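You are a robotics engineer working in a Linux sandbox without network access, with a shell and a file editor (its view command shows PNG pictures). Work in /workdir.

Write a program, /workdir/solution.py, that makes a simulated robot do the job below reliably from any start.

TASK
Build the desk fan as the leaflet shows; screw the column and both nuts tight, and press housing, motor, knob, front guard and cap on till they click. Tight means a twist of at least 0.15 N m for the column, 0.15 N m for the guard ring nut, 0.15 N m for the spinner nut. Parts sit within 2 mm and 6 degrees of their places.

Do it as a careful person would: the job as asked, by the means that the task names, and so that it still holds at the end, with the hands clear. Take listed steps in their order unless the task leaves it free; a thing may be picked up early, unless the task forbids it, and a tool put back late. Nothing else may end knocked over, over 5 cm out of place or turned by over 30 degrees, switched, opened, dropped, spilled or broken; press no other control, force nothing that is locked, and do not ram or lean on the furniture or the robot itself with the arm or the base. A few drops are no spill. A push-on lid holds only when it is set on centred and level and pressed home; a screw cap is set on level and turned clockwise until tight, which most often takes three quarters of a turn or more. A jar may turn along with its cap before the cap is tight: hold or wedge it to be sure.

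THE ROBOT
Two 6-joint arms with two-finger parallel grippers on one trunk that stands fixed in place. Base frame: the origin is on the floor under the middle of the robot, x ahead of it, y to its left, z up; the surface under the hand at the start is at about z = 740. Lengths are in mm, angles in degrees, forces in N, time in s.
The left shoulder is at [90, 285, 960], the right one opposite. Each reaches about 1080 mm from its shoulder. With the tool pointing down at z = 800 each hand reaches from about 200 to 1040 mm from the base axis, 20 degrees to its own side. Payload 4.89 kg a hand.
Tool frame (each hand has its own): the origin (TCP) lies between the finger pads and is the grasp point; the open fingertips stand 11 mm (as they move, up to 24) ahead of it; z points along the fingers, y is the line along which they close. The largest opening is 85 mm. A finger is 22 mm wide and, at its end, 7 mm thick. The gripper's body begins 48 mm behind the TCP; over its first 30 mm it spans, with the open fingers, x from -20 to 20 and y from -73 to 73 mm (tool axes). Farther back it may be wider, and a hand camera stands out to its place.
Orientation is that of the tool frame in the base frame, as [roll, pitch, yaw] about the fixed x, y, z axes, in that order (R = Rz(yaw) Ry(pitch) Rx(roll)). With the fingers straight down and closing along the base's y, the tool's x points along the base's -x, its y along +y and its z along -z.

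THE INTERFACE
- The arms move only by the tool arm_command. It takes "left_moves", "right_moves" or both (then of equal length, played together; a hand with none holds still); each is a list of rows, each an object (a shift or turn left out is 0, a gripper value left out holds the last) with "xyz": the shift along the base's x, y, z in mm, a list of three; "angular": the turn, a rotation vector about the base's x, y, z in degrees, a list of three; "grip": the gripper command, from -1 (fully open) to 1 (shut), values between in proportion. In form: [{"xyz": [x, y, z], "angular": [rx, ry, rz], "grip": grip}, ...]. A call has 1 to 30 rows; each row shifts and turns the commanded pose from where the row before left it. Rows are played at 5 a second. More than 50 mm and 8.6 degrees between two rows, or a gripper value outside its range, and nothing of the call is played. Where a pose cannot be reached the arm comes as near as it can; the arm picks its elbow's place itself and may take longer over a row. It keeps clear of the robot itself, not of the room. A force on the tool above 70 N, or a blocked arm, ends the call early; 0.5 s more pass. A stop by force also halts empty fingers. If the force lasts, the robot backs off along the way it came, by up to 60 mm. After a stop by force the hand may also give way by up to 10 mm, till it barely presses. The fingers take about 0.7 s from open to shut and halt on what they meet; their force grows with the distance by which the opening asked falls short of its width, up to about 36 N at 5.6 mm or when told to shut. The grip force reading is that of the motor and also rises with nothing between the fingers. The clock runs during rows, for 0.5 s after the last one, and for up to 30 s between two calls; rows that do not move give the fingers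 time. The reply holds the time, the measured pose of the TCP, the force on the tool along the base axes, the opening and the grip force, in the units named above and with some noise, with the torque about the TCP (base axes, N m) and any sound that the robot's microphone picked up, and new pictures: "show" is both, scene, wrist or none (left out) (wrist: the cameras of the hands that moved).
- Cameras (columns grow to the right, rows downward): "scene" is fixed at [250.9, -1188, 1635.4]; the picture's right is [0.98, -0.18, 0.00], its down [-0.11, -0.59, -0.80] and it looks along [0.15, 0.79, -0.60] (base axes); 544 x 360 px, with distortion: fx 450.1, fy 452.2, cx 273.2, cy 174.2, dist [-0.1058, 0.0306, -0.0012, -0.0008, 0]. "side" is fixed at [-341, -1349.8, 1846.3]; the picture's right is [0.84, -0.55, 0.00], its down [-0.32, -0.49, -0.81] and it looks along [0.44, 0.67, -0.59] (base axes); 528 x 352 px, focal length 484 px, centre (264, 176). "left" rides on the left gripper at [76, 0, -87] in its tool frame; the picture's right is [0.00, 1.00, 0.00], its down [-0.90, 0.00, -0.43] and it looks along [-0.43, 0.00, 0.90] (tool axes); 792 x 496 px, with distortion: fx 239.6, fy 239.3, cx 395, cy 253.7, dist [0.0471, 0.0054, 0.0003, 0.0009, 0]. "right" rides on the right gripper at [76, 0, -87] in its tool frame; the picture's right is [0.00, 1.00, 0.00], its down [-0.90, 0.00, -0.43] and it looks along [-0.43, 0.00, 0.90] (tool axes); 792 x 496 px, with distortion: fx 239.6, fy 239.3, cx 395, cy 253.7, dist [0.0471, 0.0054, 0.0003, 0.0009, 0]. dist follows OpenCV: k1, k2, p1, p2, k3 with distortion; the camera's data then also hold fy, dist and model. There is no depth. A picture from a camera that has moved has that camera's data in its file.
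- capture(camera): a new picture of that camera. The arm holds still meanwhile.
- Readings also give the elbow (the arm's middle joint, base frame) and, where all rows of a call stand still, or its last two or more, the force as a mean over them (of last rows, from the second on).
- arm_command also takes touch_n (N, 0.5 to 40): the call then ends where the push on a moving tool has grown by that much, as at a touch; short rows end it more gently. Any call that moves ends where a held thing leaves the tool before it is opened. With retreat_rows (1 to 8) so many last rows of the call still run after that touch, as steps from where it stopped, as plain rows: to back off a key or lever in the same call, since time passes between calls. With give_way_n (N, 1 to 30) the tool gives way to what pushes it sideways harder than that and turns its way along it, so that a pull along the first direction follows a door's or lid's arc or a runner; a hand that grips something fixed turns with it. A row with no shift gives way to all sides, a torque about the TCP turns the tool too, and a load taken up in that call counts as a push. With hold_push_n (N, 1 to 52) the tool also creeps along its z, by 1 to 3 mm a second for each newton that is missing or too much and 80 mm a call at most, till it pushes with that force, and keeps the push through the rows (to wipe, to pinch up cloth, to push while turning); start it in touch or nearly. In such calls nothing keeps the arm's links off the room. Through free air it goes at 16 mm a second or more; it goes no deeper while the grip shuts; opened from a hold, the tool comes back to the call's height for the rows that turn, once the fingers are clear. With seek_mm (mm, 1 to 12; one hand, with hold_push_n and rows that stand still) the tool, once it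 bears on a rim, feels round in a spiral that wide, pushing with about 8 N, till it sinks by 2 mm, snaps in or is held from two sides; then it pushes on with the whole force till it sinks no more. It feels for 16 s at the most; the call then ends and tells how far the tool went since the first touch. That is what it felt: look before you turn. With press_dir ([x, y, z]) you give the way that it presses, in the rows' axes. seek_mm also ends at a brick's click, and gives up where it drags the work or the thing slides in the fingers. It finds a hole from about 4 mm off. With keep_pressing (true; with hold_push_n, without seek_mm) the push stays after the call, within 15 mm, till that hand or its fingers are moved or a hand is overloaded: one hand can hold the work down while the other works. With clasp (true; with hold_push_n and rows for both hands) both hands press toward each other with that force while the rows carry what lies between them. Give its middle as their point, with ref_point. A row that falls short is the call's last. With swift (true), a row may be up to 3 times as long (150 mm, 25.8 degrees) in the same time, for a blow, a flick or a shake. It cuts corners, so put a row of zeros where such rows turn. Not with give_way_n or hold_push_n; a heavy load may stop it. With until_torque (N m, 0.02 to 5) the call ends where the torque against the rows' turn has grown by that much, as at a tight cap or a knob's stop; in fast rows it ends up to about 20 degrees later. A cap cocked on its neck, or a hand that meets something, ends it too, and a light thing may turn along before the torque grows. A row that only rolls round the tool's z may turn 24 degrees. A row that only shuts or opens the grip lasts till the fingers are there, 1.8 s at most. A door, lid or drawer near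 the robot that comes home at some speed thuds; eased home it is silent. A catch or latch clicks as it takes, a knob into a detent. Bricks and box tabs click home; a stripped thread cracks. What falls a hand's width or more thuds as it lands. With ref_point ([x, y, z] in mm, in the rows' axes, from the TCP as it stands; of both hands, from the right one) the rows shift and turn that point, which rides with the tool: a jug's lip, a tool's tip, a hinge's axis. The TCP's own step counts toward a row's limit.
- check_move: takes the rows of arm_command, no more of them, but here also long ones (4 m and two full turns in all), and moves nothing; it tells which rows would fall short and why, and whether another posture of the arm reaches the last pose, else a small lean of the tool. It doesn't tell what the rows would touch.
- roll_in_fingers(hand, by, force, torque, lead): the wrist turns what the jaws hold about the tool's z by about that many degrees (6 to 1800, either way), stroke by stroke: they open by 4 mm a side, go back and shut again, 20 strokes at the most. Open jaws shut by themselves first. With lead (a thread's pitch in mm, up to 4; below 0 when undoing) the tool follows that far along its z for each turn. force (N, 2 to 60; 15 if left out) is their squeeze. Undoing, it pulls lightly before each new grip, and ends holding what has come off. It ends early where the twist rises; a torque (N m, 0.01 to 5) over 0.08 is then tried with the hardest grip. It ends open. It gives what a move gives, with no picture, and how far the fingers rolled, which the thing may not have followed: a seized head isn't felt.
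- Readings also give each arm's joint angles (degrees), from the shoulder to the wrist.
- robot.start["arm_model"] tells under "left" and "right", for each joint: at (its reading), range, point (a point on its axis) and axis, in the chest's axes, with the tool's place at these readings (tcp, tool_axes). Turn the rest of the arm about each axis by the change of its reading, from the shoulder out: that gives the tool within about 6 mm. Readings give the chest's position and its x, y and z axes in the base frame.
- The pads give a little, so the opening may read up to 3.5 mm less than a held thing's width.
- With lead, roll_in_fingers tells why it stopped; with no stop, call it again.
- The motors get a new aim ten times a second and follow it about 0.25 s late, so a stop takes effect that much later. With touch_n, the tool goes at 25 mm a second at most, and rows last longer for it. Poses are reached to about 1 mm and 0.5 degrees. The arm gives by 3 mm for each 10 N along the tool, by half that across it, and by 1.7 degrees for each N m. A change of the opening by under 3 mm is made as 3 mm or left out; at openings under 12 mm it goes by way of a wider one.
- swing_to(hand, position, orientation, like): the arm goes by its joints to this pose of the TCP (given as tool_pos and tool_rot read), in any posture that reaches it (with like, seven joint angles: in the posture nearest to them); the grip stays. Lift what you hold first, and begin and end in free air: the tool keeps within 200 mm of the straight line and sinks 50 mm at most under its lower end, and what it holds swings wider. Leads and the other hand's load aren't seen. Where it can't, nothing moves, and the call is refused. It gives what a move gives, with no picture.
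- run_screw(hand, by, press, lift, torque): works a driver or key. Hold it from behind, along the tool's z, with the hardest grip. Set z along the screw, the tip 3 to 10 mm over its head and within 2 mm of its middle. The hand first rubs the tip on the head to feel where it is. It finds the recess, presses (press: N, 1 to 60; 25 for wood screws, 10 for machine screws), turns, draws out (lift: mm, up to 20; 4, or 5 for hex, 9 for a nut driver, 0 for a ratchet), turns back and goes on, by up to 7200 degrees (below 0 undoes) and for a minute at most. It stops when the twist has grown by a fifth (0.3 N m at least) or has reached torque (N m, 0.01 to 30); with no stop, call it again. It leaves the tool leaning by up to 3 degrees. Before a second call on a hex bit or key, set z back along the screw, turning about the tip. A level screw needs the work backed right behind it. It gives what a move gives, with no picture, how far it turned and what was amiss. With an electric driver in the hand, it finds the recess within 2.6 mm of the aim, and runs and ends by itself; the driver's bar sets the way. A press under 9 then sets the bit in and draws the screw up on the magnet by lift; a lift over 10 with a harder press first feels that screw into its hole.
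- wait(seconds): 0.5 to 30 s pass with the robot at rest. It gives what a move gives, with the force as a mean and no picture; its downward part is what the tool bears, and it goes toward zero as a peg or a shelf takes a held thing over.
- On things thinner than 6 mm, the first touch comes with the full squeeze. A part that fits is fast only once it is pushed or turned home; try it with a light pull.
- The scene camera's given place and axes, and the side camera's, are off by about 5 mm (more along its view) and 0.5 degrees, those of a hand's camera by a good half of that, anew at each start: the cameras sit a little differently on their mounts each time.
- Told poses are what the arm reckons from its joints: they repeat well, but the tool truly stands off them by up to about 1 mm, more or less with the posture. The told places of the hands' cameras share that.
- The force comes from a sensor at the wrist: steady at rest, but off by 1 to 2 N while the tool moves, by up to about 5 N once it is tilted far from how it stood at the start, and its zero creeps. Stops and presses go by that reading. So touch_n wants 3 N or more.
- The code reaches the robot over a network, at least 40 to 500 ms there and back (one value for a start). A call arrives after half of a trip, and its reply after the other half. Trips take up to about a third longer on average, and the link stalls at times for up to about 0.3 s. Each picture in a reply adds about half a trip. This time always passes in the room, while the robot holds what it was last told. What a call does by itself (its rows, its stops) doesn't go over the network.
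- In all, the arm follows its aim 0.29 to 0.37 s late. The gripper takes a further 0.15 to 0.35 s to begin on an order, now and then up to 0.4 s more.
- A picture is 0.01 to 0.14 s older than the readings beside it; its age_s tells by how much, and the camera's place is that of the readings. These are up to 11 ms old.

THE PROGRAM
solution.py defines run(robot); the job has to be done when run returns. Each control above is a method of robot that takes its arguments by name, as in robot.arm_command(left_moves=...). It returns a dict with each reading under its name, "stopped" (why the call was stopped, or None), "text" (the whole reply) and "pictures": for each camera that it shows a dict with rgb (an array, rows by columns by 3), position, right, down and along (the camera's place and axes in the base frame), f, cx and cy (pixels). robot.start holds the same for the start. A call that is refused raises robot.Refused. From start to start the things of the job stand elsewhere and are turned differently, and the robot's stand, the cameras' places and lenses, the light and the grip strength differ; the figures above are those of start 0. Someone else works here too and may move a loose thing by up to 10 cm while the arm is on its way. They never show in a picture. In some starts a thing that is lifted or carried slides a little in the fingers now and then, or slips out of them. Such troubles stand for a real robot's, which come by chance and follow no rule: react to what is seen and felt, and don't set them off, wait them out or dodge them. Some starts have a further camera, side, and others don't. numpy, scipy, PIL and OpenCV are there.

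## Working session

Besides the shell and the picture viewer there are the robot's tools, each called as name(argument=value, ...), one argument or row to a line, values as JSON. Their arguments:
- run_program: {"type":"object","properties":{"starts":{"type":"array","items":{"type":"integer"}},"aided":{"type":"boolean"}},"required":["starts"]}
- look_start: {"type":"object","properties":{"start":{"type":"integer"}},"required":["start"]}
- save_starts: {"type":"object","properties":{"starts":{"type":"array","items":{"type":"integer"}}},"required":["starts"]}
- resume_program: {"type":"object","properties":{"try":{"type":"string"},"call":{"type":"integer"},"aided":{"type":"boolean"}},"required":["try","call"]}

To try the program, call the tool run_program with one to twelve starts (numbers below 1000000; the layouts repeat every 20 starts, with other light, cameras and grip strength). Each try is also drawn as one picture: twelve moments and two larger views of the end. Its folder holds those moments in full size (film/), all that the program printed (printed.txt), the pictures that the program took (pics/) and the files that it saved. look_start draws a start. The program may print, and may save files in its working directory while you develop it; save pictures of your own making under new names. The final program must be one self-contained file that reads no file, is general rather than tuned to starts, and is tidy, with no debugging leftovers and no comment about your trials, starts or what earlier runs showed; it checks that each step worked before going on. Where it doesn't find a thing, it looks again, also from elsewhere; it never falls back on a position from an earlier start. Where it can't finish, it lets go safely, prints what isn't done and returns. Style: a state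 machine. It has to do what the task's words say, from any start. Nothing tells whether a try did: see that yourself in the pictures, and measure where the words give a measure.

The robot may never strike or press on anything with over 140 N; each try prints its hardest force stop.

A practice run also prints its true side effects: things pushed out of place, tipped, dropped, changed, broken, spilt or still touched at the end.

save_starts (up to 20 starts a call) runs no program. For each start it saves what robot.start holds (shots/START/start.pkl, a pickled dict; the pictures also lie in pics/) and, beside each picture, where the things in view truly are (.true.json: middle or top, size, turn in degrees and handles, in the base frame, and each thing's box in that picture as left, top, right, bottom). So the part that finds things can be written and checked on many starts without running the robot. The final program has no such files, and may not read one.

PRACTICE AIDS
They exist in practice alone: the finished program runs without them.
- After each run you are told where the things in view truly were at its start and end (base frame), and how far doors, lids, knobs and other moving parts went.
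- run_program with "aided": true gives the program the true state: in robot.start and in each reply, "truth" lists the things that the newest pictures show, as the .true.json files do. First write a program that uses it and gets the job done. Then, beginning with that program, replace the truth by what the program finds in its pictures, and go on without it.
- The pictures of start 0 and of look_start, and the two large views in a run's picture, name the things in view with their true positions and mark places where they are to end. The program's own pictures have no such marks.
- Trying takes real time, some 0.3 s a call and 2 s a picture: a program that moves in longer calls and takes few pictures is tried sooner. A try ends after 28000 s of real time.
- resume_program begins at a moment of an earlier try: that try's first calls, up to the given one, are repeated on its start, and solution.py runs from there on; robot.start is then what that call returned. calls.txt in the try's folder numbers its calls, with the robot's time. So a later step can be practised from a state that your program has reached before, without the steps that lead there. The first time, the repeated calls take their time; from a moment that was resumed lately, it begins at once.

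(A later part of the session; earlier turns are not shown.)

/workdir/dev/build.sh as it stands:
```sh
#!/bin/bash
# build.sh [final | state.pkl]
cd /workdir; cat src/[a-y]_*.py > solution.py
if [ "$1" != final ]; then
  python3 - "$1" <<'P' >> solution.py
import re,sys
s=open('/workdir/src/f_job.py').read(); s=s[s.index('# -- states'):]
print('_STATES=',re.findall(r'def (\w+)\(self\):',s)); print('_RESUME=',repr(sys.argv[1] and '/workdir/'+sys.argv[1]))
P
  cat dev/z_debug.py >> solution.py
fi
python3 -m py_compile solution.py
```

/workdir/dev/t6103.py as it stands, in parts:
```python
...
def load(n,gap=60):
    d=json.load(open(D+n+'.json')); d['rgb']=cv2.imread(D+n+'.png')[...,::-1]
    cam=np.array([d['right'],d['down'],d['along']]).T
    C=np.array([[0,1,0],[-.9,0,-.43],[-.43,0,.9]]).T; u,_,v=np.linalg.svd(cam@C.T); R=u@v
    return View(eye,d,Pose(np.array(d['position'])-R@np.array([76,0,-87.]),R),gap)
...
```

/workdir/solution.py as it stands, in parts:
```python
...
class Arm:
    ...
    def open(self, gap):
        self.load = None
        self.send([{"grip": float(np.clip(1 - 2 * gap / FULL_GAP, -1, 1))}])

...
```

run_program(
  starts=[412,418,420,425,429,433,436],
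  aided=true,
)

```text
start 412: the program ran to its end; ended at 432 s after 218 calls; force stops 0; side effects: none; picture: runs/083_start412/film.png
truly, at the start (base frame, mm): desk fan base middle [598.0, 48.0, 769.0], turned -3.0 degrees; ballast weight middle [570.0, 209.0, 751.0], turned 95.0 degrees; ballast weight middle [517.0, 308.0, 751.0], turned -73.0 degrees; battery pack middle [621.0, 343.0, 751.0], turned -75.0 degrees; speed switch middle [494.0, 79.0, 759.0], turned 150.0 degrees; base cover middle [762.0, 143.0, 755.0], turned -168.0 degrees; rear guard middle [758.0, 357.0, 760.0], turned -103.0 degrees; propeller middle [702.0, -192.0, 752.0], turned 138.0 degrees; column middle [513.0, 376.0, 773.0], turned -111.0 degrees; speed knob middle [693.0, -1.0, 747.0], turned -102.0 degrees; motor housing middle [538.0, -150.0, 770.0], turned 95.0 degrees; desk fan motor middle [534.0, -255.0, 778.0], turned -109.0 degrees; guard ring nut middle [540.0, -337.0, 746.0], turned -74.0 degrees; spinner nut middle [459.0, -270.0, 749.0], turned -99.0 degrees; front guard middle [761.0, -381.0, 767.0], turned -107.0 degrees; hub cap middle [786.0, -62.0, 747.0], turned 60.0 degrees
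truly, at the end (base frame, mm): desk fan base middle [598.0, 50.0, 769.0], turned -3.0 degrees; ballast weight middle [630.0, 48.0, 755.0], turned -3.0 degrees; ballast weight middle [565.0, 51.0, 755.0], turned -3.0 degrees; battery pack middle [599.0, 82.0, 755.0], turned -3.0 degrees; speed switch middle [596.0, 14.0, 763.0], turned -3.0 degrees; base cover middle [598.0, 49.0, 769.0], turned -3.0 degrees; rear guard middle [758.0, 357.0, 760.0], turned -103.0 degrees; propeller middle [702.0, -192.0, 752.0], turned 138.0 degrees; column middle [513.0, 376.0, 773.0], turned -111.0 degrees; speed knob middle [596.0, 14.0, 782.0], turned -29.0 degrees; motor housing middle [538.0, -150.0, 770.0], turned 95.0 degrees; desk fan motor middle [534.0, -255.0, 778.0], turned -109.0 degrees; guard ring nut middle [540.0, -337.0, 746.0], turned -74.0 degrees; spinner nut middle [459.0, -270.0, 749.0], turned -99.0 degrees; front guard middle [761.0, -381.0, 767.0], turned -107.0 degrees; hub cap middle [786.0, -62.0, 747.0], turned 60.0 degrees
forced twist 4.5
verify: the cover sits turned against the base
not fitted: column, motor housing, motor, rear guard, guard ring nut, propeller, spinner nut, front guard, hub cap

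start 418: the program ran to its end; ended at 643 s after 310 calls; force stops 0; side effects: none; picture: runs/083_start418/film.png
truly, at the start (base frame, mm): desk fan base middle [542.0, 57.0, 769.0], turned -47.0 degrees; ballast weight middle [545.0, 201.0, 751.0], turned -77.0 degrees; ballast weight middle [579.0, 261.0, 751.0], turned 21.0 degrees; battery pack middle [524.0, 267.0, 751.0], turned 179.0 degrees; speed switch middle [603.0, 457.0, 759.0], turned 26.0 degrees; base cover middle [725.0, 129.0, 755.0], turned -85.0 degrees; rear guard middle [731.0, 321.0, 760.0], turned 5.0 degrees; propeller middle [704.0, -156.0, 752.0], turned 101.0 degrees; column middle [550.0, 388.0, 754.0], turned 81.0 degrees; speed knob middle [712.0, -28.0, 747.0], turned -101.0 degrees; motor housing middle [536.0, -90.0, 770.0], turned 178.0 degrees; desk fan motor middle [572.0, -222.0, 754.0], turned -84.0 degrees; guard ring nut middle [481.0, -246.0, 746.0], turned -76.0 degrees; spinner nut middle [550.0, -324.0, 749.0], turned 171.0 degrees; front guard middle [754.0, -369.0, 767.0], turned -78.0 degrees; hub cap middle [784.0, -23.0, 747.0], turned -169.0 degrees
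truly, at the end (base frame, mm): desk fan base middle [544.0, 58.0, 769.0], turned -48.0 degrees; ballast weight middle [566.0, 34.0, 755.0], turned 132.0 degrees; ballast weight middle [523.0, 81.0, 755.0], turned 133.0 degrees; battery pack middle [569.0, 80.0, 755.0], turned 133.0 degrees; speed switch middle [517.0, 33.0, 763.0], turned 42.0 degrees; base cover middle [544.0, 57.0, 769.0], turned -47.0 degrees; rear guard middle [731.0, 321.0, 760.0], turned 5.0 degrees; propeller middle [704.0, -156.0, 752.0], turned 101.0 degrees; column middle [550.0, 388.0, 754.0], turned 81.0 degrees; speed knob middle [517.0, 33.0, 782.0], turned -75.0 degrees; motor housing middle [536.0, -90.0, 770.0], turned 178.0 degrees; desk fan motor middle [572.0, -222.0, 754.0], turned -84.0 degrees; guard ring nut middle [481.0, -246.0, 746.0], turned -76.0 degrees; spinner nut middle [550.0, -324.0, 749.0], turned 171.0 degrees; front guard middle [754.0, -369.0, 767.0], turned -78.0 degrees; hub cap middle [784.0, -23.0, 747.0], turned -169.0 degrees
forced twist 4.5
verify: the cover sits turned against the base
verify: the cover sits turned against the base
not fitted: column, motor housing, motor, rear guard, guard ring nut, propeller, spinner nut, front guard, hub cap

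start 420: the program ran to its end; ended at 575 s after 303 calls; force stops 0; side effects: none; picture: runs/083_start420/film.png
truly, at the start (base frame, mm): desk fan base middle [450.0, -33.0, 769.0], turned -89.0 degrees; ballast weight middle [339.0, -62.0, 751.0], turned 157.0 degrees; ballast weight middle [302.0, 280.0, 751.0], turned 162.0 degrees; battery pack middle [628.0, 326.0, 751.0], turned -106.0 degrees; speed switch middle [350.0, 250.0, 759.0], turned -135.0 degrees; base cover middle [432.0, 127.0, 755.0], turned 163.0 degrees; rear guard middle [502.0, 337.0, 760.0], turned -94.0 degrees; propeller middle [522.0, -201.0, 752.0], turned 94.0 degrees; column middle [327.0, 384.0, 754.0], turned 167.0 degrees; speed knob middle [560.0, 62.0, 747.0], turned -107.0 degrees; motor housing middle [370.0, -206.0, 770.0], turned -90.0 degrees; desk fan motor middle [281.0, -158.0, 754.0], turned 111.0 degrees; guard ring nut middle [343.0, -291.0, 746.0], turned -89.0 degrees; spinner nut middle [303.0, -401.0, 749.0], turned -116.0 degrees; front guard middle [510.0, -405.0, 767.0], turned -61.0 degrees; hub cap middle [582.0, -58.0, 747.0], turned -85.0 degrees
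truly, at the end (base frame, mm): desk fan base middle [450.0, -32.0, 769.0], turned -89.0 degrees; ballast weight middle [449.0, 0.0, 755.0], turned 91.0 degrees; ballast weight middle [450.0, -64.0, 755.0], turned -89.0 degrees; battery pack middle [483.0, -32.0, 755.0], turned 91.0 degrees; speed switch middle [414.0, -32.0, 763.0], turned 1.0 degrees; base cover middle [450.0, -32.0, 769.0], turned -88.0 degrees; rear guard middle [502.0, 337.0, 760.0], turned -94.0 degrees; propeller middle [522.0, -201.0, 752.0], turned 94.0 degrees; column middle [327.0, 384.0, 754.0], turned 167.0 degrees; speed knob middle [414.0, -32.0, 782.0], turned -77.0 degrees; motor housing middle [370.0, -206.0, 770.0], turned -90.0 degrees; desk fan motor middle [281.0, -158.0, 754.0], turned 111.0 degrees; guard ring nut middle [343.0, -291.0, 746.0], turned -89.0 degrees; spinner nut middle [303.0, -401.0, 749.0], turned -116.0 degrees; front guard middle [510.0, -405.0, 767.0], turned -61.0 degrees; hub cap middle [628.0, -321.0, 747.0], turned -104.0 degrees
the base cover has been moved
forced twist 9.0
verify: the cover sits turned against the base
not fitted: column, motor housing, motor, rear guard, guard ring nut, propeller, spinner nut, front guard, hub cap

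start 425: the program ran to its end; ended at 542 s after 242 calls; force stops 0; side effects: none; picture: runs/083_start425/film.png
truly, at the start (base frame, mm): desk fan base middle [584.0, 37.0, 769.0], turned 31.0 degrees; ballast weight middle [746.0, 101.0, 751.0], turned -128.0 degrees; ballast weight middle [667.0, 170.0, 751.0], turned 15.0 degrees; battery pack middle [607.0, 205.0, 751.0], turned -136.0 degrees; speed switch middle [783.0, -79.0, 759.0], turned -25.0 degrees; base cover middle [853.0, 151.0, 755.0], turned 0.0 degrees; rear guard middle [822.0, 364.0, 760.0], turned -106.0 degrees; propeller middle [836.0, -181.0, 752.0], turned -160.0 degrees; column middle [677.0, 356.0, 754.0], turned 53.0 degrees; speed knob middle [734.0, -72.0, 747.0], turned -54.0 degrees; motor housing middle [655.0, -104.0, 770.0], turned -161.0 degrees; desk fan motor middle [644.0, -246.0, 754.0], turned -34.0 degrees; guard ring nut middle [659.0, -329.0, 746.0], turned -38.0 degrees; spinner nut middle [787.0, -287.0, 749.0], turned -80.0 degrees; front guard middle [804.0, -404.0, 767.0], turned -82.0 degrees; hub cap middle [786.0, 7.0, 747.0], turned -101.0 degrees
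truly, at the end (base frame, mm): desk fan base middle [583.0, 41.0, 769.0], turned 31.0 degrees; ballast weight middle [610.0, 57.0, 755.0], turned -149.0 degrees; ballast weight middle [556.0, 25.0, 755.0], turned -149.0 degrees; battery pack middle [566.0, 70.0, 755.0], turned -149.0 degrees; speed switch middle [601.0, 10.0, 763.0], turned -149.0 degrees; base cover middle [582.0, 41.0, 769.0], turned 33.0 degrees; rear guard middle [822.0, 364.0, 760.0], turned -106.0 degrees; propeller middle [836.0, -181.0, 752.0], turned -160.0 degrees; column middle [677.0, 356.0, 754.0], turned 53.0 degrees; speed knob middle [601.0, 10.0, 782.0], turned -99.0 degrees; motor housing middle [655.0, -104.0, 770.0], turned -161.0 degrees; desk fan motor middle [644.0, -246.0, 754.0], turned -34.0 degrees; guard ring nut middle [659.0, -329.0, 746.0], turned -38.0 degrees; spinner nut middle [787.0, -287.0, 749.0], turned -80.0 degrees; front guard middle [804.0, -404.0, 767.0], turned -82.0 degrees; hub cap middle [786.0, 7.0, 747.0], turned -101.0 degrees
forced twist 4.5
verify: the cover sits turned against the base
not fitted: column, motor housing, motor, rear guard, guard ring nut, propeller, spinner nut, front guard, hub cap

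start 429: the program ran to its end; ended at 469 s after 248 calls; force stops 0; side effects: none; picture: runs/083_start429/film.png
truly, at the start (base frame, mm): desk fan base middle [580.0, 12.0, 769.0], turned 155.0 degrees; ballast weight middle [722.0, -59.0, 751.0], turned 14.0 degrees; ballast weight middle [753.0, 2.0, 751.0], turned -90.0 degrees; battery pack middle [640.0, 176.0, 751.0], turned -145.0 degrees; speed switch middle [690.0, 336.0, 759.0], turned 14.0 degrees; base cover middle [828.0, 127.0, 755.0], turned 66.0 degrees; rear guard middle [895.0, 345.0, 760.0], turned -73.0 degrees; propeller middle [850.0, -177.0, 752.0], turned 10.0 degrees; column middle [755.0, 371.0, 754.0], turned -110.0 degrees; speed knob middle [895.0, -16.0, 747.0], turned -155.0 degrees; motor housing middle [628.0, -131.0, 770.0], turned -93.0 degrees; desk fan motor middle [654.0, -228.0, 754.0], turned -151.0 degrees; guard ring nut middle [625.0, -310.0, 746.0], turned -83.0 degrees; spinner nut middle [578.0, -248.0, 749.0], turned -44.0 degrees; front guard middle [861.0, -372.0, 767.0], turned -66.0 degrees; hub cap middle [881.0, -73.0, 747.0], turned 96.0 degrees
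truly, at the end (base frame, mm): desk fan base middle [581.0, 12.0, 769.0], turned 154.0 degrees; ballast weight middle [610.0, -1.0, 755.0], turned -26.0 degrees; ballast weight middle [552.0, 26.0, 755.0], turned -26.0 degrees; battery pack middle [566.0, -17.0, 755.0], turned -26.0 degrees; speed switch middle [597.0, 45.0, 763.0], turned 64.0 degrees; base cover middle [581.0, 12.0, 769.0], turned 154.0 degrees; rear guard middle [895.0, 345.0, 760.0], turned -73.0 degrees; propeller middle [850.0, -177.0, 752.0], turned 10.0 degrees; column middle [755.0, 371.0, 754.0], turned -110.0 degrees; speed knob middle [597.0, 45.0, 782.0], turned 172.0 degrees; motor housing middle [628.0, -131.0, 770.0], turned -93.0 degrees; desk fan motor middle [654.0, -228.0, 754.0], turned -151.0 degrees; guard ring nut middle [625.0, -310.0, 746.0], turned -83.0 degrees; spinner nut middle [578.0, -248.0, 749.0], turned -44.0 degrees; front guard middle [861.0, -372.0, 767.0], turned -66.0 degrees; hub cap middle [881.0, -73.0, 747.0], turned 96.0 degrees
forced twist -6.0
verify: the cover sits turned against the base
not fitted: column, motor housing, motor, rear guard, guard ring nut, propeller, spinner nut, front guard, hub cap

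start 433: the program ran to its end; ended at 692 s after 317 calls; force stops 0; side effects: none; picture: runs/083_start433/film.png
truly, at the start (base frame, mm): desk fan base middle [653.0, 106.0, 769.0], turned -158.0 degrees; ballast weight middle [645.0, 453.0, 751.0], turned 120.0 degrees; ballast weight middle [798.0, 435.0, 751.0], turned 118.0 degrees; battery pack middle [738.0, -110.0, 751.0], turned -19.0 degrees; speed switch middle [598.0, 218.0, 759.0], turned -43.0 degrees; base cover middle [843.0, 139.0, 755.0], turned 104.0 degrees; rear guard middle [786.0, 313.0, 760.0], turned -88.0 degrees; propeller middle [835.0, -223.0, 752.0], turned -86.0 degrees; column middle [579.0, 372.0, 773.0], turned -100.0 degrees; speed knob middle [836.0, -41.0, 747.0], turned -56.0 degrees; motor housing middle [622.0, -38.0, 770.0], turned -87.0 degrees; desk fan motor middle [662.0, -244.0, 778.0], turned -91.0 degrees; guard ring nut middle [720.0, -254.0, 746.0], turned -8.0 degrees; spinner nut middle [661.0, -430.0, 749.0], turned -78.0 degrees; front guard middle [798.0, -381.0, 767.0], turned -92.0 degrees; hub cap middle [842.0, -103.0, 747.0], turned -100.0 degrees
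truly, at the end (base frame, mm): desk fan base middle [654.0, 108.0, 769.0], turned -158.0 degrees; ballast weight middle [625.0, 96.0, 755.0], turned -158.0 degrees; ballast weight middle [684.0, 120.0, 755.0], turned -158.0 degrees; battery pack middle [667.0, 77.0, 755.0], turned -158.0 degrees; speed switch middle [641.0, 142.0, 763.0], turned 22.0 degrees; base cover middle [655.0, 107.0, 769.0], turned -158.0 degrees; rear guard middle [786.0, 313.0, 760.0], turned -88.0 degrees; propeller middle [835.0, -223.0, 752.0], turned -86.0 degrees; column middle [579.0, 372.0, 773.0], turned -100.0 degrees; speed knob middle [641.0, 142.0, 782.0], turned -79.0 degrees; motor housing middle [622.0, -38.0, 770.0], turned -87.0 degrees; desk fan motor middle [662.0, -244.0, 778.0], turned -91.0 degrees; guard ring nut middle [720.0, -254.0, 746.0], turned -8.0 degrees; spinner nut middle [661.0, -430.0, 749.0], turned -78.0 degrees; front guard middle [798.0, -381.0, 767.0], turned -92.0 degrees; hub cap middle [842.0, -103.0, 747.0], turned -100.0 degrees
forced twist -13.0
verify: the cover sits turned against the base
not fitted: column, motor housing, motor, rear guard, guard ring nut, propeller, spinner nut, front guard, hub cap

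start 436: the program ran to its end; ended at 456 s after 240 calls; force stops 0; side effects: none; picture: runs/083_start436/film.png
truly, at the start (base frame, mm): desk fan base middle [539.0, 90.0, 769.0], turned 114.0 degrees; ballast weight middle [716.0, 79.0, 751.0], turned -129.0 degrees; ballast weight middle [625.0, 369.0, 751.0], turned -30.0 degrees; battery pack middle [531.0, 388.0, 751.0], turned 102.0 degrees; speed switch middle [802.0, 242.0, 759.0], turned 154.0 degrees; base cover middle [618.0, 258.0, 755.0], turned 94.0 degrees; rear guard middle [804.0, 451.0, 760.0], turned -62.0 degrees; propeller middle [789.0, -80.0, 752.0], turned -80.0 degrees; column middle [615.0, 484.0, 754.0], turned -173.0 degrees; speed knob middle [854.0, 189.0, 747.0], turned -30.0 degrees; motor housing middle [648.0, -81.0, 770.0], turned -63.0 degrees; desk fan motor middle [532.0, -44.0, 778.0], turned -113.0 degrees; guard ring nut middle [555.0, -196.0, 746.0], turned -63.0 degrees; spinner nut middle [641.0, -283.0, 749.0], turned -53.0 degrees; front guard middle [827.0, -280.0, 767.0], turned -117.0 degrees; hub cap middle [732.0, 159.0, 747.0], turned -80.0 degrees
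truly, at the end (base frame, mm): desk fan base middle [539.0, 90.0, 769.0], turned 114.0 degrees; ballast weight middle [525.0, 119.0, 755.0], turned -66.0 degrees; ballast weight middle [551.0, 61.0, 755.0], turned 114.0 degrees; battery pack middle [509.0, 76.0, 755.0], turned -66.0 degrees; speed switch middle [572.0, 104.0, 763.0], turned 114.0 degrees; base cover middle [539.0, 89.0, 769.0], turned 112.0 degrees; rear guard middle [804.0, 451.0, 760.0], turned -62.0 degrees; propeller middle [789.0, -80.0, 752.0], turned -80.0 degrees; column middle [615.0, 484.0, 754.0], turned -173.0 degrees; speed knob middle [572.0, 104.0, 782.0], turned -52.0 degrees; motor housing middle [648.0, -81.0, 770.0], turned -63.0 degrees; desk fan motor middle [532.0, -44.0, 778.0], turned -113.0 degrees; guard ring nut middle [555.0, -196.0, 746.0], turned -63.0 degrees; spinner nut middle [641.0, -283.0, 749.0], turned -53.0 degrees; front guard middle [827.0, -280.0, 767.0], turned -117.0 degrees; hub cap middle [732.0, 159.0, 747.0], turned -80.0 degrees
carry: the speed switch slipped out of the fingers
forced twist -4.5
verify: the cover sits turned against the base
not fitted: column, motor housing, motor, rear guard, guard ring nut, propeller, spinner nut, front guard, hub cap
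```

```bash
cd /workdir && grep -h -B2 -A6 "\] study" runs/083_start420/log.txt | grep "case_\|locate base cover" | head -3 | cut -c1-170; python3 - <<'E'
import json,glob
p=[tuple(json.load(open(f))['truth']['base cover'][0]['centre']) for f in sorted(glob.glob('/workdir/runs/083_start420/v0[0-6]?.json')) if 'base cover' in json.load(open(f))['truth']]
print([a for k,a in enumerate(p) if k==0 or a!=p[k-1]][:4])
E
dev/build.sh final && cp solution.py dev/final_v6.py && diff dev/final_v5.py solution.py | grep -c '^[<>]'; awk 'length>120' solution.py; python3 -m pyflakes solution.py 2>/dev/null; grep -n "def inspect" -A26 solution.py; grep -n "def verify" -A20 solution.py
```

```text
    case_030 hub cap 5 views spot [628.0, -320.0, 746.0] FOUND [628.0, -320.0, 746.0] t0 score 1.17 err [-0.4, 1.0, -0.5] tyaw -104.0 tilt 0 foot 740.0
    case_046 base cover 5 views spot [432.0, 128.0, 755.0] FOUND [348.0, 129.0, 755.0] t0 score 1.10 err [-0.2, -0.5, 0.0] tyaw 163.0 tilt 0 foot 740.0
    case_051 base cover 5 views spot [348.0, 129.0, 755.0] FOUND [348.0, 129.0, 755.0] t0 score 1.12 err [-0.5, -0.1, 0.0] tyaw 163.0 tilt 0 foot 740.0
[(432.0, 127.0, 755.0), (348.0, 131.0, 755.0), (348.0, 129.0, 755.0), (348.0, 128.0, 755.0)]
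78
2237:    def inspect(self):
2238-        """Measures the fan and the part with the hand that is to join them, and sees that the others have stayed."""
2239-        arm, thing, views = self.plan.arm, self.plan.thing, []
2240-        self.make_room_for(arm)
2241-        arm.open(self.plan.gap)
2242-        if (self.fan_seen_by is not arm or thing.kind is COVER) and not self.plan.aside:
2243-            (self.bench.fan, view), self.fan_seen_by = self.examine_fan(arm, yaw_of(self.plan.put)), arm
2244-            if thing.kind is COVER and self.turns_back < 3 and not self.switch_stands([view]):
2245-                return self.turn_back
2246-            views.append(view)
2247-        found, view = self.examine(arm, thing, yaw_of(self.plan.pick))
2248-        thing.pose = found.pose
2249-        for other in chain(*map(self.bench.gone_from, [view, *views])):
2250-            if other is not thing and not other.studied and self.setbacks < 2:
2251-                print(f"the {other.kind.name} has been moved")
2252-                self.bench.loose.remove(other)
2253-                return self.look_for([other.centre], other.kind)
2254-        plan = self.first_plan(thing, [arm])
2255-        if plan is None:
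2256-            self.moves_aside += 1
2257-            return self.choose
2258-        self.plan = plan
2259-        return self.pick
2260-
2261-    def pick(self):
2262-        """Takes the part, and checks its width between the fingers."""
2263-        plan, arm = self.plan, self.plan.arm
2382:    def verify(self):
2383-        """Looks whether the fan shows the part in its seat."""
2384-        arm, bench, seated = self.plan.arm, self.bench, Thing(self.step.kind, self.seat)
2385-        fan = Thing(fan_after([*self.done, self.step]), bench.fan.pose)
2386-        bench.loose.append(seated)
2387-        try:
2388-            fan, view = self.examine(arm, fan, yaw_of(arm.pose))
2389-        finally:
2390-            bench.loose.remove(seated)
2391-        if (colour_share(view, seated, seated.kind.filled) < 0.3
2392-                or fit_outline([view], fan.kind.outline, fan.pose, (1.5,)).support < 0.68):
2393-            raise Setback(f"the {seated.kind.name} does not show in its seat")
2394-        seat = self.seat.shifted(fan.middle - bench.fan.middle)
2395-        if seated.kind is COVER and abs(cover_twist([view], seat)) > self.TWIST:
2396-            raise Setback("the cover sits turned against the base")
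2397-        bench.fan.pose, self.fan_seen_by = fan.pose, arm
2398-        return self.advance
2399-
2400-    def advance(self):
2401-        """Counts the part as one with the fan, and turns to the next step."""
2402-        self.begin_step([*self.done, self.step])
```

run_program(
  starts=[7000,7102,7203,7305,7407,7508,7611,7713,7816,7919],
)

```text
start 7000: the program ran to its end; ended at 1390 s after 733 calls; force stops 0; side effects: none; picture: runs/084_start7000/film.png
truly, at the start (base frame, mm): desk fan base middle [450.0, -33.0, 769.0], turned -89.0 degrees; ballast weight middle [339.0, -62.0, 751.0], turned 157.0 degrees; ballast weight middle [302.0, 280.0, 751.0], turned 162.0 degrees; battery pack middle [628.0, 326.0, 751.0], turned -106.0 degrees; speed switch middle [350.0, 250.0, 759.0], turned -135.0 degrees; base cover middle [432.0, 127.0, 755.0], turned 163.0 degrees; rear guard middle [502.0, 337.0, 760.0], turned -94.0 degrees; propeller middle [522.0, -201.0, 752.0], turned 94.0 degrees; column middle [327.0, 384.0, 754.0], turned 167.0 degrees; speed knob middle [560.0, 62.0, 747.0], turned -107.0 degrees; motor housing middle [370.0, -206.0, 770.0], turned -90.0 degrees; desk fan motor middle [281.0, -158.0, 754.0], turned 111.0 degrees; guard ring nut middle [343.0, -291.0, 746.0], turned -89.0 degrees; spinner nut middle [303.0, -401.0, 749.0], turned -116.0 degrees; front guard middle [510.0, -405.0, 767.0], turned -61.0 degrees; hub cap middle [582.0, -58.0, 747.0], turned -85.0 degrees
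truly, at the end (base frame, mm): desk fan base middle [451.0, -30.0, 769.0], turned -81.0 degrees; ballast weight middle [446.0, 2.0, 755.0], turned 99.0 degrees; ballast weight middle [457.0, -61.0, 755.0], turned -81.0 degrees; battery pack middle [484.0, -26.0, 755.0], turned 98.0 degrees; speed switch middle [416.0, -36.0, 763.0], turned 9.0 degrees; base cover middle [451.0, -30.0, 769.0], turned -82.0 degrees; rear guard middle [451.0, -30.0, 904.0], turned -141.0 degrees; propeller middle [449.0, -30.0, 924.0], turned 95.0 degrees; column middle [451.0, -30.0, 817.0], turned -135.0 degrees; speed knob middle [416.0, -36.0, 782.0], turned -159.0 degrees; motor housing middle [451.0, -30.0, 869.0], turned -74.0 degrees; desk fan motor middle [451.0, -30.0, 910.0], turned -62.0 degrees; guard ring nut middle [451.0, -30.0, 893.0], turned -74.0 degrees; spinner nut middle [451.0, -30.0, 945.0], turned -133.0 degrees; front guard middle [451.0, -30.0, 945.0], turned -16.0 degrees; hub cap middle [451.0, -30.0, 970.0], turned -81.0 degrees
pick: the fingers did not close on the hub cap
the fan is built

start 7102: the program ran to its end; ended at 1435 s after 627 calls; force stops 0; side effects: none; picture: runs/084_start7102/film.png
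truly, at the start (base frame, mm): desk fan base middle [649.0, -10.0, 769.0], turned -82.0 degrees; ballast weight middle [559.0, 289.0, 751.0], turned 79.0 degrees; ballast weight middle [590.0, 101.0, 751.0], turned 131.0 degrees; battery pack middle [666.0, 387.0, 751.0], turned -70.0 degrees; speed switch middle [525.0, 67.0, 759.0], turned 105.0 degrees; base cover middle [706.0, 144.0, 755.0], turned -89.0 degrees; rear guard middle [785.0, 332.0, 760.0], turned -95.0 degrees; propeller middle [672.0, -194.0, 752.0], turned 122.0 degrees; column middle [642.0, 300.0, 754.0], turned 143.0 degrees; speed knob middle [759.0, 33.0, 747.0], turned -86.0 degrees; motor housing middle [525.0, -88.0, 770.0], turned -67.0 degrees; desk fan motor middle [472.0, -223.0, 778.0], turned -60.0 degrees; guard ring nut middle [534.0, -328.0, 746.0], turned -101.0 degrees; spinner nut middle [547.0, -398.0, 749.0], turned -75.0 degrees; front guard middle [708.0, -386.0, 767.0], turned -113.0 degrees; hub cap middle [769.0, -61.0, 747.0], turned -86.0 degrees
truly, at the end (base frame, mm): desk fan base middle [606.0, 6.0, 769.0], turned -77.0 degrees; ballast weight middle [613.0, -25.0, 755.0], turned -77.0 degrees; ballast weight middle [599.0, 37.0, 755.0], turned 103.0 degrees; battery pack middle [638.0, 14.0, 755.0], turned -77.0 degrees; speed switch middle [571.0, -2.0, 763.0], turned -77.0 degrees; base cover middle [607.0, 6.0, 769.0], turned -78.0 degrees; rear guard middle [606.0, 6.0, 904.0], turned -122.0 degrees; propeller middle [604.0, 5.0, 924.0], turned 124.0 degrees; column middle [606.0, 6.0, 817.0], turned -154.0 degrees; speed knob middle [571.0, -2.0, 782.0], turned -43.0 degrees; motor housing middle [606.0, 6.0, 869.0], turned -58.0 degrees; desk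 fan motor middle [606.0, 6.0, 910.0], turned -33.0 degrees; guard ring nut middle [606.0, 6.0, 893.0], turned -114.0 degrees; spinner nut middle [606.0, 6.0, 945.0], turned -65.0 degrees; front guard middle [606.0, 6.0, 945.0], turned -71.0 degrees; hub cap middle [606.0, 6.0, 970.0], turned -75.0 degrees
set_up: the fan's base is not where it was
the fan is built

start 7203: the program ran to its end; ended at 1189 s after 613 calls; force stops 0; side effects: none; picture: runs/084_start7203/film.png
truly, at the start (base frame, mm): desk fan base middle [549.0, 34.0, 769.0], turned -14.0 degrees; ballast weight middle [491.0, 219.0, 751.0], turned -168.0 degrees; ballast weight middle [635.0, 438.0, 751.0], turned 157.0 degrees; battery pack middle [678.0, 324.0, 751.0], turned -150.0 degrees; speed switch middle [542.0, 235.0, 759.0], turned -21.0 degrees; base cover middle [724.0, 126.0, 755.0], turned 175.0 degrees; rear guard middle [795.0, 337.0, 760.0], turned -94.0 degrees; propeller middle [743.0, -171.0, 752.0], turned -31.0 degrees; column middle [495.0, 374.0, 754.0], turned 150.0 degrees; speed knob middle [768.0, -14.0, 747.0], turned -102.0 degrees; motor housing middle [566.0, -141.0, 770.0], turned -84.0 degrees; desk fan motor middle [482.0, -163.0, 778.0], turned -53.0 degrees; guard ring nut middle [489.0, -327.0, 746.0], turned -151.0 degrees; spinner nut middle [518.0, -421.0, 749.0], turned -117.0 degrees; front guard middle [718.0, -402.0, 767.0], turned -117.0 degrees; hub cap middle [699.0, 18.0, 747.0], turned -94.0 degrees
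truly, at the end (base frame, mm): desk fan base middle [550.0, 38.0, 769.0], turned -14.0 degrees; ballast weight middle [581.0, 30.0, 755.0], turned 166.0 degrees; ballast weight middle [519.0, 46.0, 755.0], turned -14.0 degrees; battery pack middle [557.0, 71.0, 755.0], turned 166.0 degrees; speed switch middle [542.0, 4.0, 763.0], turned 166.0 degrees; base cover middle [550.0, 38.0, 769.0], turned -14.0 degrees; rear guard middle [549.0, 38.0, 904.0], turned -126.0 degrees; propeller middle [551.0, 40.0, 924.0], turned -20.0 degrees; column middle [550.0, 38.0, 817.0], turned -21.0 degrees; speed knob middle [542.0, 4.0, 782.0], turned -39.0 degrees; motor housing middle [550.0, 38.0, 869.0], turned -65.0 degrees; desk fan motor middle [550.0, 38.0, 910.0], turned -43.0 degrees; guard ring nut middle [550.0, 38.0, 893.0], turned -123.0 degrees; spinner nut middle [550.0, 38.0, 945.0], turned -111.0 degrees; front guard middle [549.0, 38.0, 945.0], turned -71.0 degrees; hub cap middle [549.0, 38.0, 970.0], turned -110.0 degrees
the fan is built

start 7305: the program ran to its end; ended at 1364 s after 687 calls; force stops 0; side effects: none; picture: runs/084_start7305/film.png
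truly, at the start (base frame, mm): desk fan base middle [584.0, 37.0, 769.0], turned 31.0 degrees; ballast weight middle [746.0, 101.0, 751.0], turned -128.0 degrees; ballast weight middle [667.0, 170.0, 751.0], turned 15.0 degrees; battery pack middle [607.0, 205.0, 751.0], turned -136.0 degrees; speed switch middle [783.0, -79.0, 759.0], turned -25.0 degrees; base cover middle [853.0, 151.0, 755.0], turned 0.0 degrees; rear guard middle [822.0, 364.0, 760.0], turned -106.0 degrees; propeller middle [836.0, -181.0, 752.0], turned -160.0 degrees; column middle [677.0, 356.0, 754.0], turned 53.0 degrees; speed knob middle [734.0, -72.0, 747.0], turned -54.0 degrees; motor housing middle [655.0, -104.0, 770.0], turned -161.0 degrees; desk fan motor middle [644.0, -246.0, 754.0], turned -34.0 degrees; guard ring nut middle [659.0, -329.0, 746.0], turned -38.0 degrees; spinner nut middle [787.0, -287.0, 749.0], turned -80.0 degrees; front guard middle [804.0, -404.0, 767.0], turned -82.0 degrees; hub cap middle [786.0, 7.0, 747.0], turned -101.0 degrees
truly, at the end (base frame, mm): desk fan base middle [590.0, 36.0, 769.0], turned 35.0 degrees; ballast weight middle [565.0, 18.0, 755.0], turned 35.0 degrees; ballast weight middle [616.0, 54.0, 755.0], turned 35.0 degrees; battery pack middle [572.0, 63.0, 755.0], turned -145.0 degrees; speed switch middle [611.0, 6.0, 763.0], turned -145.0 degrees; base cover middle [591.0, 36.0, 769.0], turned 35.0 degrees; rear guard middle [590.0, 35.0, 904.0], turned -141.0 degrees; propeller middle [590.0, 34.0, 924.0], turned -152.0 degrees; column middle [590.0, 36.0, 817.0], turned -151.0 degrees; speed knob middle [611.0, 6.0, 782.0], turned -95.0 degrees; motor housing middle [590.0, 36.0, 869.0], turned -148.0 degrees; desk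 fan motor middle [590.0, 36.0, 910.0], turned 133.0 degrees; guard ring nut middle [590.0, 36.0, 893.0], turned -20.0 degrees; spinner nut middle [590.0, 36.0, 945.0], turned -106.0 degrees; front guard middle [590.0, 35.0, 945.0], turned -36.0 degrees; hub cap middle [590.0, 35.0, 970.0], turned -137.0 degrees
carry: the propeller slipped out of the fingers
the fan is built

start 7407: the program ran to its end; ended at 1292 s after 654 calls; force stops 0; side effects: none; picture: runs/084_start7407/film.png
truly, at the start (base frame, mm): desk fan base middle [607.0, 19.0, 769.0], turned -130.0 degrees; ballast weight middle [609.0, 305.0, 751.0], turned 65.0 degrees; ballast weight middle [599.0, 411.0, 751.0], turned 179.0 degrees; battery pack middle [824.0, 428.0, 751.0], turned 111.0 degrees; speed switch middle [675.0, 137.0, 759.0], turned 148.0 degrees; base cover middle [821.0, 109.0, 755.0], turned -90.0 degrees; rear guard middle [814.0, 311.0, 760.0], turned -90.0 degrees; propeller middle [789.0, -189.0, 752.0], turned -178.0 degrees; column middle [678.0, 398.0, 754.0], turned 177.0 degrees; speed knob middle [872.0, 10.0, 747.0], turned 2.0 degrees; motor housing middle [635.0, -117.0, 770.0], turned -102.0 degrees; desk fan motor middle [621.0, -249.0, 778.0], turned -115.0 degrees; guard ring nut middle [683.0, -263.0, 746.0], turned -90.0 degrees; spinner nut middle [642.0, -377.0, 749.0], turned 138.0 degrees; front guard middle [879.0, -358.0, 767.0], turned -71.0 degrees; hub cap middle [759.0, -82.0, 747.0], turned 38.0 degrees
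truly, at the end (base frame, mm): desk fan base middle [611.0, 21.0, 769.0], turned -125.0 degrees; ballast weight middle [630.0, 47.0, 755.0], turned 54.0 degrees; ballast weight middle [592.0, -5.0, 755.0], turned 55.0 degrees; battery pack middle [638.0, 2.0, 755.0], turned -126.0 degrees; speed switch middle [581.0, 43.0, 763.0], turned -125.0 degrees; base cover middle [611.0, 22.0, 769.0], turned -125.0 degrees; rear guard middle [611.0, 21.0, 904.0], turned -121.0 degrees; propeller middle [611.0, 20.0, 924.0], turned -165.0 degrees; column middle [611.0, 21.0, 817.0], turned -163.0 degrees; speed knob middle [581.0, 43.0, 782.0], turned 57.0 degrees; motor housing middle [611.0, 21.0, 869.0], turned -99.0 degrees; desk fan motor middle [611.0, 21.0, 910.0], turned -100.0 degrees; guard ring nut middle [611.0, 21.0, 893.0], turned -80.0 degrees; spinner nut middle [611.0, 21.0, 945.0], turned 141.0 degrees; front guard middle [611.0, 21.0, 945.0], turned -41.0 degrees; hub cap middle [611.0, 21.0, 970.0], turned 53.0 degrees
carry: the ballast weight slipped out of the fingers
pick: the fingers met something on the way to the ballast weight
the fan is built

start 7508: the program ran to its end; ended at 1724 s after 847 calls; force stops 0; side effects: none; picture: runs/084_start7508/film.png
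truly, at the start (base frame, mm): desk fan base middle [745.0, 35.0, 769.0], turned -90.0 degrees; ballast weight middle [628.0, 190.0, 751.0], turned -100.0 degrees; ballast weight middle [640.0, 138.0, 751.0], turned -94.0 degrees; battery pack middle [651.0, 338.0, 751.0], turned 93.0 degrees; speed switch middle [567.0, 149.0, 759.0], turned -32.0 degrees; base cover middle [810.0, 196.0, 755.0], turned -97.0 degrees; rear guard middle [789.0, 388.0, 760.0], turned 177.0 degrees; propeller middle [832.0, -143.0, 752.0], turned 117.0 degrees; column middle [652.0, 399.0, 773.0], turned -91.0 degrees; speed knob middle [845.0, 64.0, 747.0], turned -97.0 degrees; motor housing middle [621.0, 26.0, 770.0], turned 116.0 degrees; desk fan motor middle [688.0, -166.0, 778.0], turned -90.0 degrees; guard ring nut middle [661.0, -261.0, 746.0], turned -66.0 degrees; spinner nut middle [600.0, -350.0, 749.0], turned -61.0 degrees; front guard middle [802.0, -322.0, 767.0], turned -78.0 degrees; hub cap middle [870.0, -7.0, 747.0], turned -142.0 degrees
truly, at the end (base frame, mm): desk fan base middle [744.0, 35.0, 769.0], turned -95.0 degrees; ballast weight middle [747.0, 68.0, 755.0], turned -95.0 degrees; ballast weight middle [742.0, 3.0, 755.0], turned 86.0 degrees; battery pack middle [777.0, 32.0, 755.0], turned -95.0 degrees; speed switch middle [708.0, 38.0, 763.0], turned 85.0 degrees; base cover middle [744.0, 35.0, 769.0], turned -94.0 degrees; rear guard middle [745.0, 36.0, 904.0], turned 140.0 degrees; propeller middle [743.0, 35.0, 924.0], turned 121.0 degrees; column middle [744.0, 35.0, 817.0], turned -145.0 degrees; speed knob middle [708.0, 38.0, 782.0], turned -86.0 degrees; motor housing middle [744.0, 35.0, 869.0], turned 104.0 degrees; desk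 fan motor middle [744.0, 35.0, 910.0], turned -81.0 degrees; guard ring nut middle [744.0, 35.0, 893.0], turned -68.0 degrees; spinner nut middle [744.0, 35.0, 945.0], turned -75.0 degrees; front guard middle [745.0, 36.0, 945.0], turned -48.0 degrees; hub cap middle [745.0, 36.0, 970.0], turned -98.0 degrees
the motor housing has been moved
carry: the ballast weight slipped out of the fingers
carry: the battery pack slipped out of the fingers
carry: the base cover slipped out of the fingers
insert: the rear guard does not go into its seat
insert: the rear guard does not go into its seat
the fan is built

start 7611: the program ran to its end; ended at 1288 s after 681 calls; force stops 0; side effects: none; picture: runs/084_start7611/film.png
truly, at the start (base frame, mm): desk fan base middle [745.0, -30.0, 769.0], turned 0.0 degrees; ballast weight middle [590.0, -32.0, 751.0], turned 144.0 degrees; ballast weight middle [927.0, 29.0, 751.0], turned 47.0 degrees; battery pack middle [651.0, 337.0, 751.0], turned -178.0 degrees; speed switch middle [732.0, 74.0, 759.0], turned 159.0 degrees; base cover middle [857.0, 147.0, 755.0], turned -14.0 degrees; rear guard middle [914.0, 323.0, 760.0], turned 100.0 degrees; propeller middle [866.0, -177.0, 752.0], turned -83.0 degrees; column middle [596.0, 360.0, 773.0], turned -58.0 degrees; speed knob middle [841.0, 3.0, 747.0], turned -91.0 degrees; motor housing middle [625.0, -115.0, 770.0], turned -78.0 degrees; desk fan motor middle [688.0, -237.0, 778.0], turned -70.0 degrees; guard ring nut middle [646.0, -318.0, 746.0], turned -122.0 degrees; spinner nut middle [656.0, -415.0, 749.0], turned -90.0 degrees; front guard middle [787.0, -401.0, 767.0], turned -83.0 degrees; hub cap middle [905.0, -60.0, 747.0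], turned 20.0 degrees
truly, at the end (base frame, mm): desk fan base middle [751.0, -32.0, 769.0], turned 0.0 degrees; ballast weight middle [782.0, -32.0, 755.0], turned 0.0 degrees; ballast weight middle [719.0, -32.0, 755.0], turned 180.0 degrees; battery pack middle [751.0, 2.0, 755.0], turned 180.0 degrees; speed switch middle [751.0, -68.0, 763.0], turned 0.0 degrees; base cover middle [751.0, -32.0, 769.0], turned 0.0 degrees; rear guard middle [750.0, -31.0, 904.0], turned 73.0 degrees; propeller middle [753.0, -32.0, 924.0], turned -88.0 degrees; column middle [751.0, -32.0, 817.0], turned -112.0 degrees; speed knob middle [751.0, -68.0, 782.0], turned -75.0 degrees; motor housing middle [751.0, -32.0, 869.0], turned 104.0 degrees; desk fan motor middle [751.0, -32.0, 910.0], turned -62.0 degrees; guard ring nut middle [751.0, -32.0, 893.0], turned -121.0 degrees; front guard middle [750.0, -31.0, 945.0], turned -72.0 degrees; hub cap middle [750.0, -31.0, 970.0], turned 79.0 degrees
carry: the motor housing slipped out of the fingers
carry: the front guard slipped out of the fingers
the fan is built

start 7713: the program ran to its end; ended at 213 s after 87 calls; force stops 0; side effects: none; picture: runs/084_start7713/film.png
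truly, at the start (base frame, mm): desk fan base middle [653.0, 106.0, 769.0], turned -158.0 degrees; ballast weight middle [645.0, 453.0, 751.0], turned 120.0 degrees; ballast weight middle [798.0, 435.0, 751.0], turned 118.0 degrees; battery pack middle [738.0, -110.0, 751.0], turned -19.0 degrees; speed switch middle [598.0, 218.0, 759.0], turned -43.0 degrees; base cover middle [843.0, 139.0, 755.0], turned 104.0 degrees; rear guard middle [786.0, 313.0, 760.0], turned -88.0 degrees; propeller middle [835.0, -223.0, 752.0], turned -86.0 degrees; column middle [579.0, 372.0, 773.0], turned -100.0 degrees; speed knob middle [836.0, -41.0, 747.0], turned -56.0 degrees; motor housing middle [622.0, -38.0, 770.0], turned -87.0 degrees; desk fan motor middle [662.0, -244.0, 778.0], turned -91.0 degrees; guard ring nut middle [720.0, -254.0, 746.0], turned -8.0 degrees; spinner nut middle [661.0, -430.0, 749.0], turned -78.0 degrees; front guard middle [798.0, -381.0, 767.0], turned -92.0 degrees; hub cap middle [842.0, -103.0, 747.0], turned -100.0 degrees
truly, at the end (base frame, mm): desk fan base middle [653.0, 106.0, 769.0], turned -158.0 degrees; ballast weight middle [586.0, -120.0, 751.0], turned 80.0 degrees; ballast weight middle [798.0, 435.0, 751.0], turned 118.0 degrees; battery pack middle [738.0, -110.0, 751.0], turned -19.0 degrees; speed switch middle [598.0, 218.0, 759.0], turned -43.0 degrees; base cover middle [843.0, 139.0, 755.0], turned 104.0 degrees; rear guard middle [786.0, 313.0, 760.0], turned -88.0 degrees; propeller middle [835.0, -223.0, 752.0], turned -86.0 degrees; column middle [579.0, 372.0, 773.0], turned -100.0 degrees; speed knob middle [836.0, -41.0, 747.0], turned -56.0 degrees; motor housing middle [622.0, -38.0, 770.0], turned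 -87.0 degrees; desk fan motor middle [662.0, -244.0, 778.0], turned -91.0 degrees; guard ring nut middle [720.0, -254.0, 746.0], turned -8.0 degrees; spinner nut middle [661.0, -430.0, 749.0], turned -78.0 degrees; front guard middle [798.0, -381.0, 767.0], turned -92.0 degrees; hub cap middle [842.0, -103.0, 747.0], turned -100.0 degrees
move_aside: the place on the table is not free
recover: the place on the table is not free
recover: the place on the table is not free
recover: the place on the table is not free
recover: there is no place for the ballast weight
recover: there is no place for the ballast weight
recover: there is no place for the ballast weight
recover: there is no place for the ballast weight
recover: there is no place for the ballast weight
recover: there is no place for the ballast weight
not fitted: ballast weight, ballast weight, speed switch, battery pack, base cover, speed knob, column, motor housing, motor, rear guard, guard ring nut, propeller, spinner nut, front guard, hub cap

start 7816: the program ran to its end; ended at 1138 s after 559 calls; force stops 0; side effects: none; picture: runs/084_start7816/film.png
truly, at the start (base frame, mm): desk fan base middle [539.0, 90.0, 769.0], turned 114.0 degrees; ballast weight middle [716.0, 79.0, 751.0], turned -129.0 degrees; ballast weight middle [625.0, 369.0, 751.0], turned -30.0 degrees; battery pack middle [531.0, 388.0, 751.0], turned 102.0 degrees; speed switch middle [802.0, 242.0, 759.0], turned 154.0 degrees; base cover middle [618.0, 258.0, 755.0], turned 94.0 degrees; rear guard middle [804.0, 451.0, 760.0], turned -62.0 degrees; propeller middle [789.0, -80.0, 752.0], turned -80.0 degrees; column middle [615.0, 484.0, 754.0], turned -173.0 degrees; speed knob middle [854.0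, 189.0, 747.0], turned -30.0 degrees; motor housing middle [648.0, -81.0, 770.0], turned -63.0 degrees; desk fan motor middle [532.0, -44.0, 778.0], turned -113.0 degrees; guard ring nut middle [555.0, -196.0, 746.0], turned -63.0 degrees; spinner nut middle [641.0, -283.0, 749.0], turned -53.0 degrees; front guard middle [827.0, -280.0, 767.0], turned -117.0 degrees; hub cap middle [732.0, 159.0, 747.0], turned -80.0 degrees
truly, at the end (base frame, mm): desk fan base middle [536.0, 92.0, 769.0], turned 118.0 degrees; ballast weight middle [550.0, 64.0, 755.0], turned 118.0 degrees; ballast weight middle [521.0, 120.0, 755.0], turned -62.0 degrees; battery pack middle [507.0, 77.0, 755.0], turned -62.0 degrees; speed switch middle [568.0, 108.0, 763.0], turned 117.0 degrees; base cover middle [536.0, 92.0, 769.0], turned 117.0 degrees; rear guard middle [535.0, 93.0, 904.0], turned -100.0 degrees; propeller middle [538.0, 91.0, 924.0], turned -85.0 degrees; column middle [536.0, 92.0, 817.0], turned -143.0 degrees; speed knob middle [568.0, 108.0, 782.0], turned -33.0 degrees; motor housing middle [536.0, 92.0, 869.0], turned -43.0 degrees; desk fan motor middle [536.0, 92.0, 910.0], turned -108.0 degrees; guard ring nut middle [536.0, 92.0, 893.0], turned -65.0 degrees; spinner nut middle [536.0, 92.0, 945.0], turned -45.0 degrees; front guard middle [535.0, 93.0, 945.0], turned -79.0 degrees; hub cap middle [535.0, 93.0, 970.0], turned -86.0 degrees
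verify: the spinner nut does not show in its seat
the fan is built

start 7919: the program ran to its end; ended at 1199 s after 597 calls; force stops 0; side effects: none; picture: runs/084_start7919/film.png
truly, at the start (base frame, mm): desk fan base middle [547.0, 24.0, 769.0], turned 159.0 degrees; ballast weight middle [503.0, 241.0, 751.0], turned 5.0 degrees; ballast weight middle [600.0, 234.0, 751.0], turned 144.0 degrees; battery pack middle [629.0, 364.0, 751.0], turned 109.0 degrees; speed switch middle [549.0, 229.0, 759.0], turned 15.0 degrees; base cover middle [739.0, 146.0, 755.0], turned -67.0 degrees; rear guard middle [754.0, 361.0, 760.0], turned -94.0 degrees; propeller middle [693.0, -226.0, 752.0], turned -83.0 degrees; column middle [560.0, 340.0, 754.0], turned 19.0 degrees; speed knob middle [807.0, -1.0, 747.0], turned -80.0 degrees; motor housing middle [526.0, -136.0, 770.0], turned -71.0 degrees; desk fan motor middle [558.0, -244.0, 754.0], turned 19.0 degrees; guard ring nut middle [566.0, -323.0, 746.0], turned -95.0 degrees; spinner nut middle [556.0, -394.0, 749.0], turned -80.0 degrees; front guard middle [699.0, -405.0, 767.0], turned -85.0 degrees; hub cap middle [744.0, -89.0, 747.0], turned 94.0 degrees
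truly, at the end (base frame, mm): desk fan base middle [547.0, 24.0, 769.0], turned 160.0 degrees; ballast weight middle [517.0, 36.0, 755.0], turned 160.0 degrees; ballast weight middle [577.0, 13.0, 755.0], turned -20.0 degrees; battery pack middle [536.0, -7.0, 755.0], turned -20.0 degrees; speed switch middle [559.0, 58.0, 763.0], turned 70.0 degrees; base cover middle [547.0, 24.0, 769.0], turned 158.0 degrees; rear guard middle [547.0, 25.0, 904.0], turned -138.0 degrees; propeller middle [549.0, 25.0, 924.0], turned -67.0 degrees; column middle [547.0, 24.0, 817.0], turned -154.0 degrees; speed knob middle [559.0, 58.0, 782.0], turned -100.0 degrees; motor housing middle [547.0, 24.0, 869.0], turned -68.0 degrees; desk fan motor middle [547.0, 24.0, 910.0], turned -89.0 degrees; guard ring nut middle [547.0, 24.0, 893.0], turned -82.0 degrees; spinner nut middle [547.0, 24.0, 945.0], turned -66.0 degrees; front guard middle [547.0, 25.0, 945.0], turned -40.0 degrees; hub cap middle [547.0, 25.0, 970.0], turned 109.0 degrees
the fan is built
```

```bash
cd /workdir && sed -n 54,90p runs/084_start7713/calls.txt | tr '\n' ';'; ls runs/084_start7713/pics | grep png | tail -8 | tr '\n' ' '; cat > solution.py <<'E'
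def run(robot):
    s = robot.start
    print(s["text"].split("truth")[0][:1500])
    r = robot.capture(camera="left")
    for t in r.get("truth", []):
        if "weight" in t["name"]:
            print({k: v for k, v in t.items() if k not in ("box","handles")})
E
```

```text
54 110.8 s arm_command;55 111.8 s arm_command;56 114.5 s arm_command;57 115.5 s arm_command;58 126.0 s arm_command;59 132.9 s arm_command;60 139.7 s arm_command;61 140.6 s arm_command;62 141.6 s arm_command;63 143.4 s arm_command;64 145.3 s arm_command;65 147.7 s arm_command;66 149.1 s arm_command;67 150.9 s arm_command;68 152.1 s arm_command;69 154.2 s wait;70 156.6 s arm_command;71 163.3 s arm_command;72 165.5 s wait;73 167.7 s arm_command;74 174.1 s arm_command;75 176.2 s wait;76 180.3 s arm_command;77 186.9 s arm_command;78 189.1 s wait;79 191.3 s wait;80 193.6 s wait;81 195.8 s wait;82 198.1 s wait;83 200.3 s wait;84 201.6 s arm_command;85 202.9 s arm_command;86 209.8 s arm_command;87 212.7 s arm_command;053_right.png 060_left.png 063_left.png 065_left.png 068_left.png 070_left.png 073_left.png 081_left.png 
```

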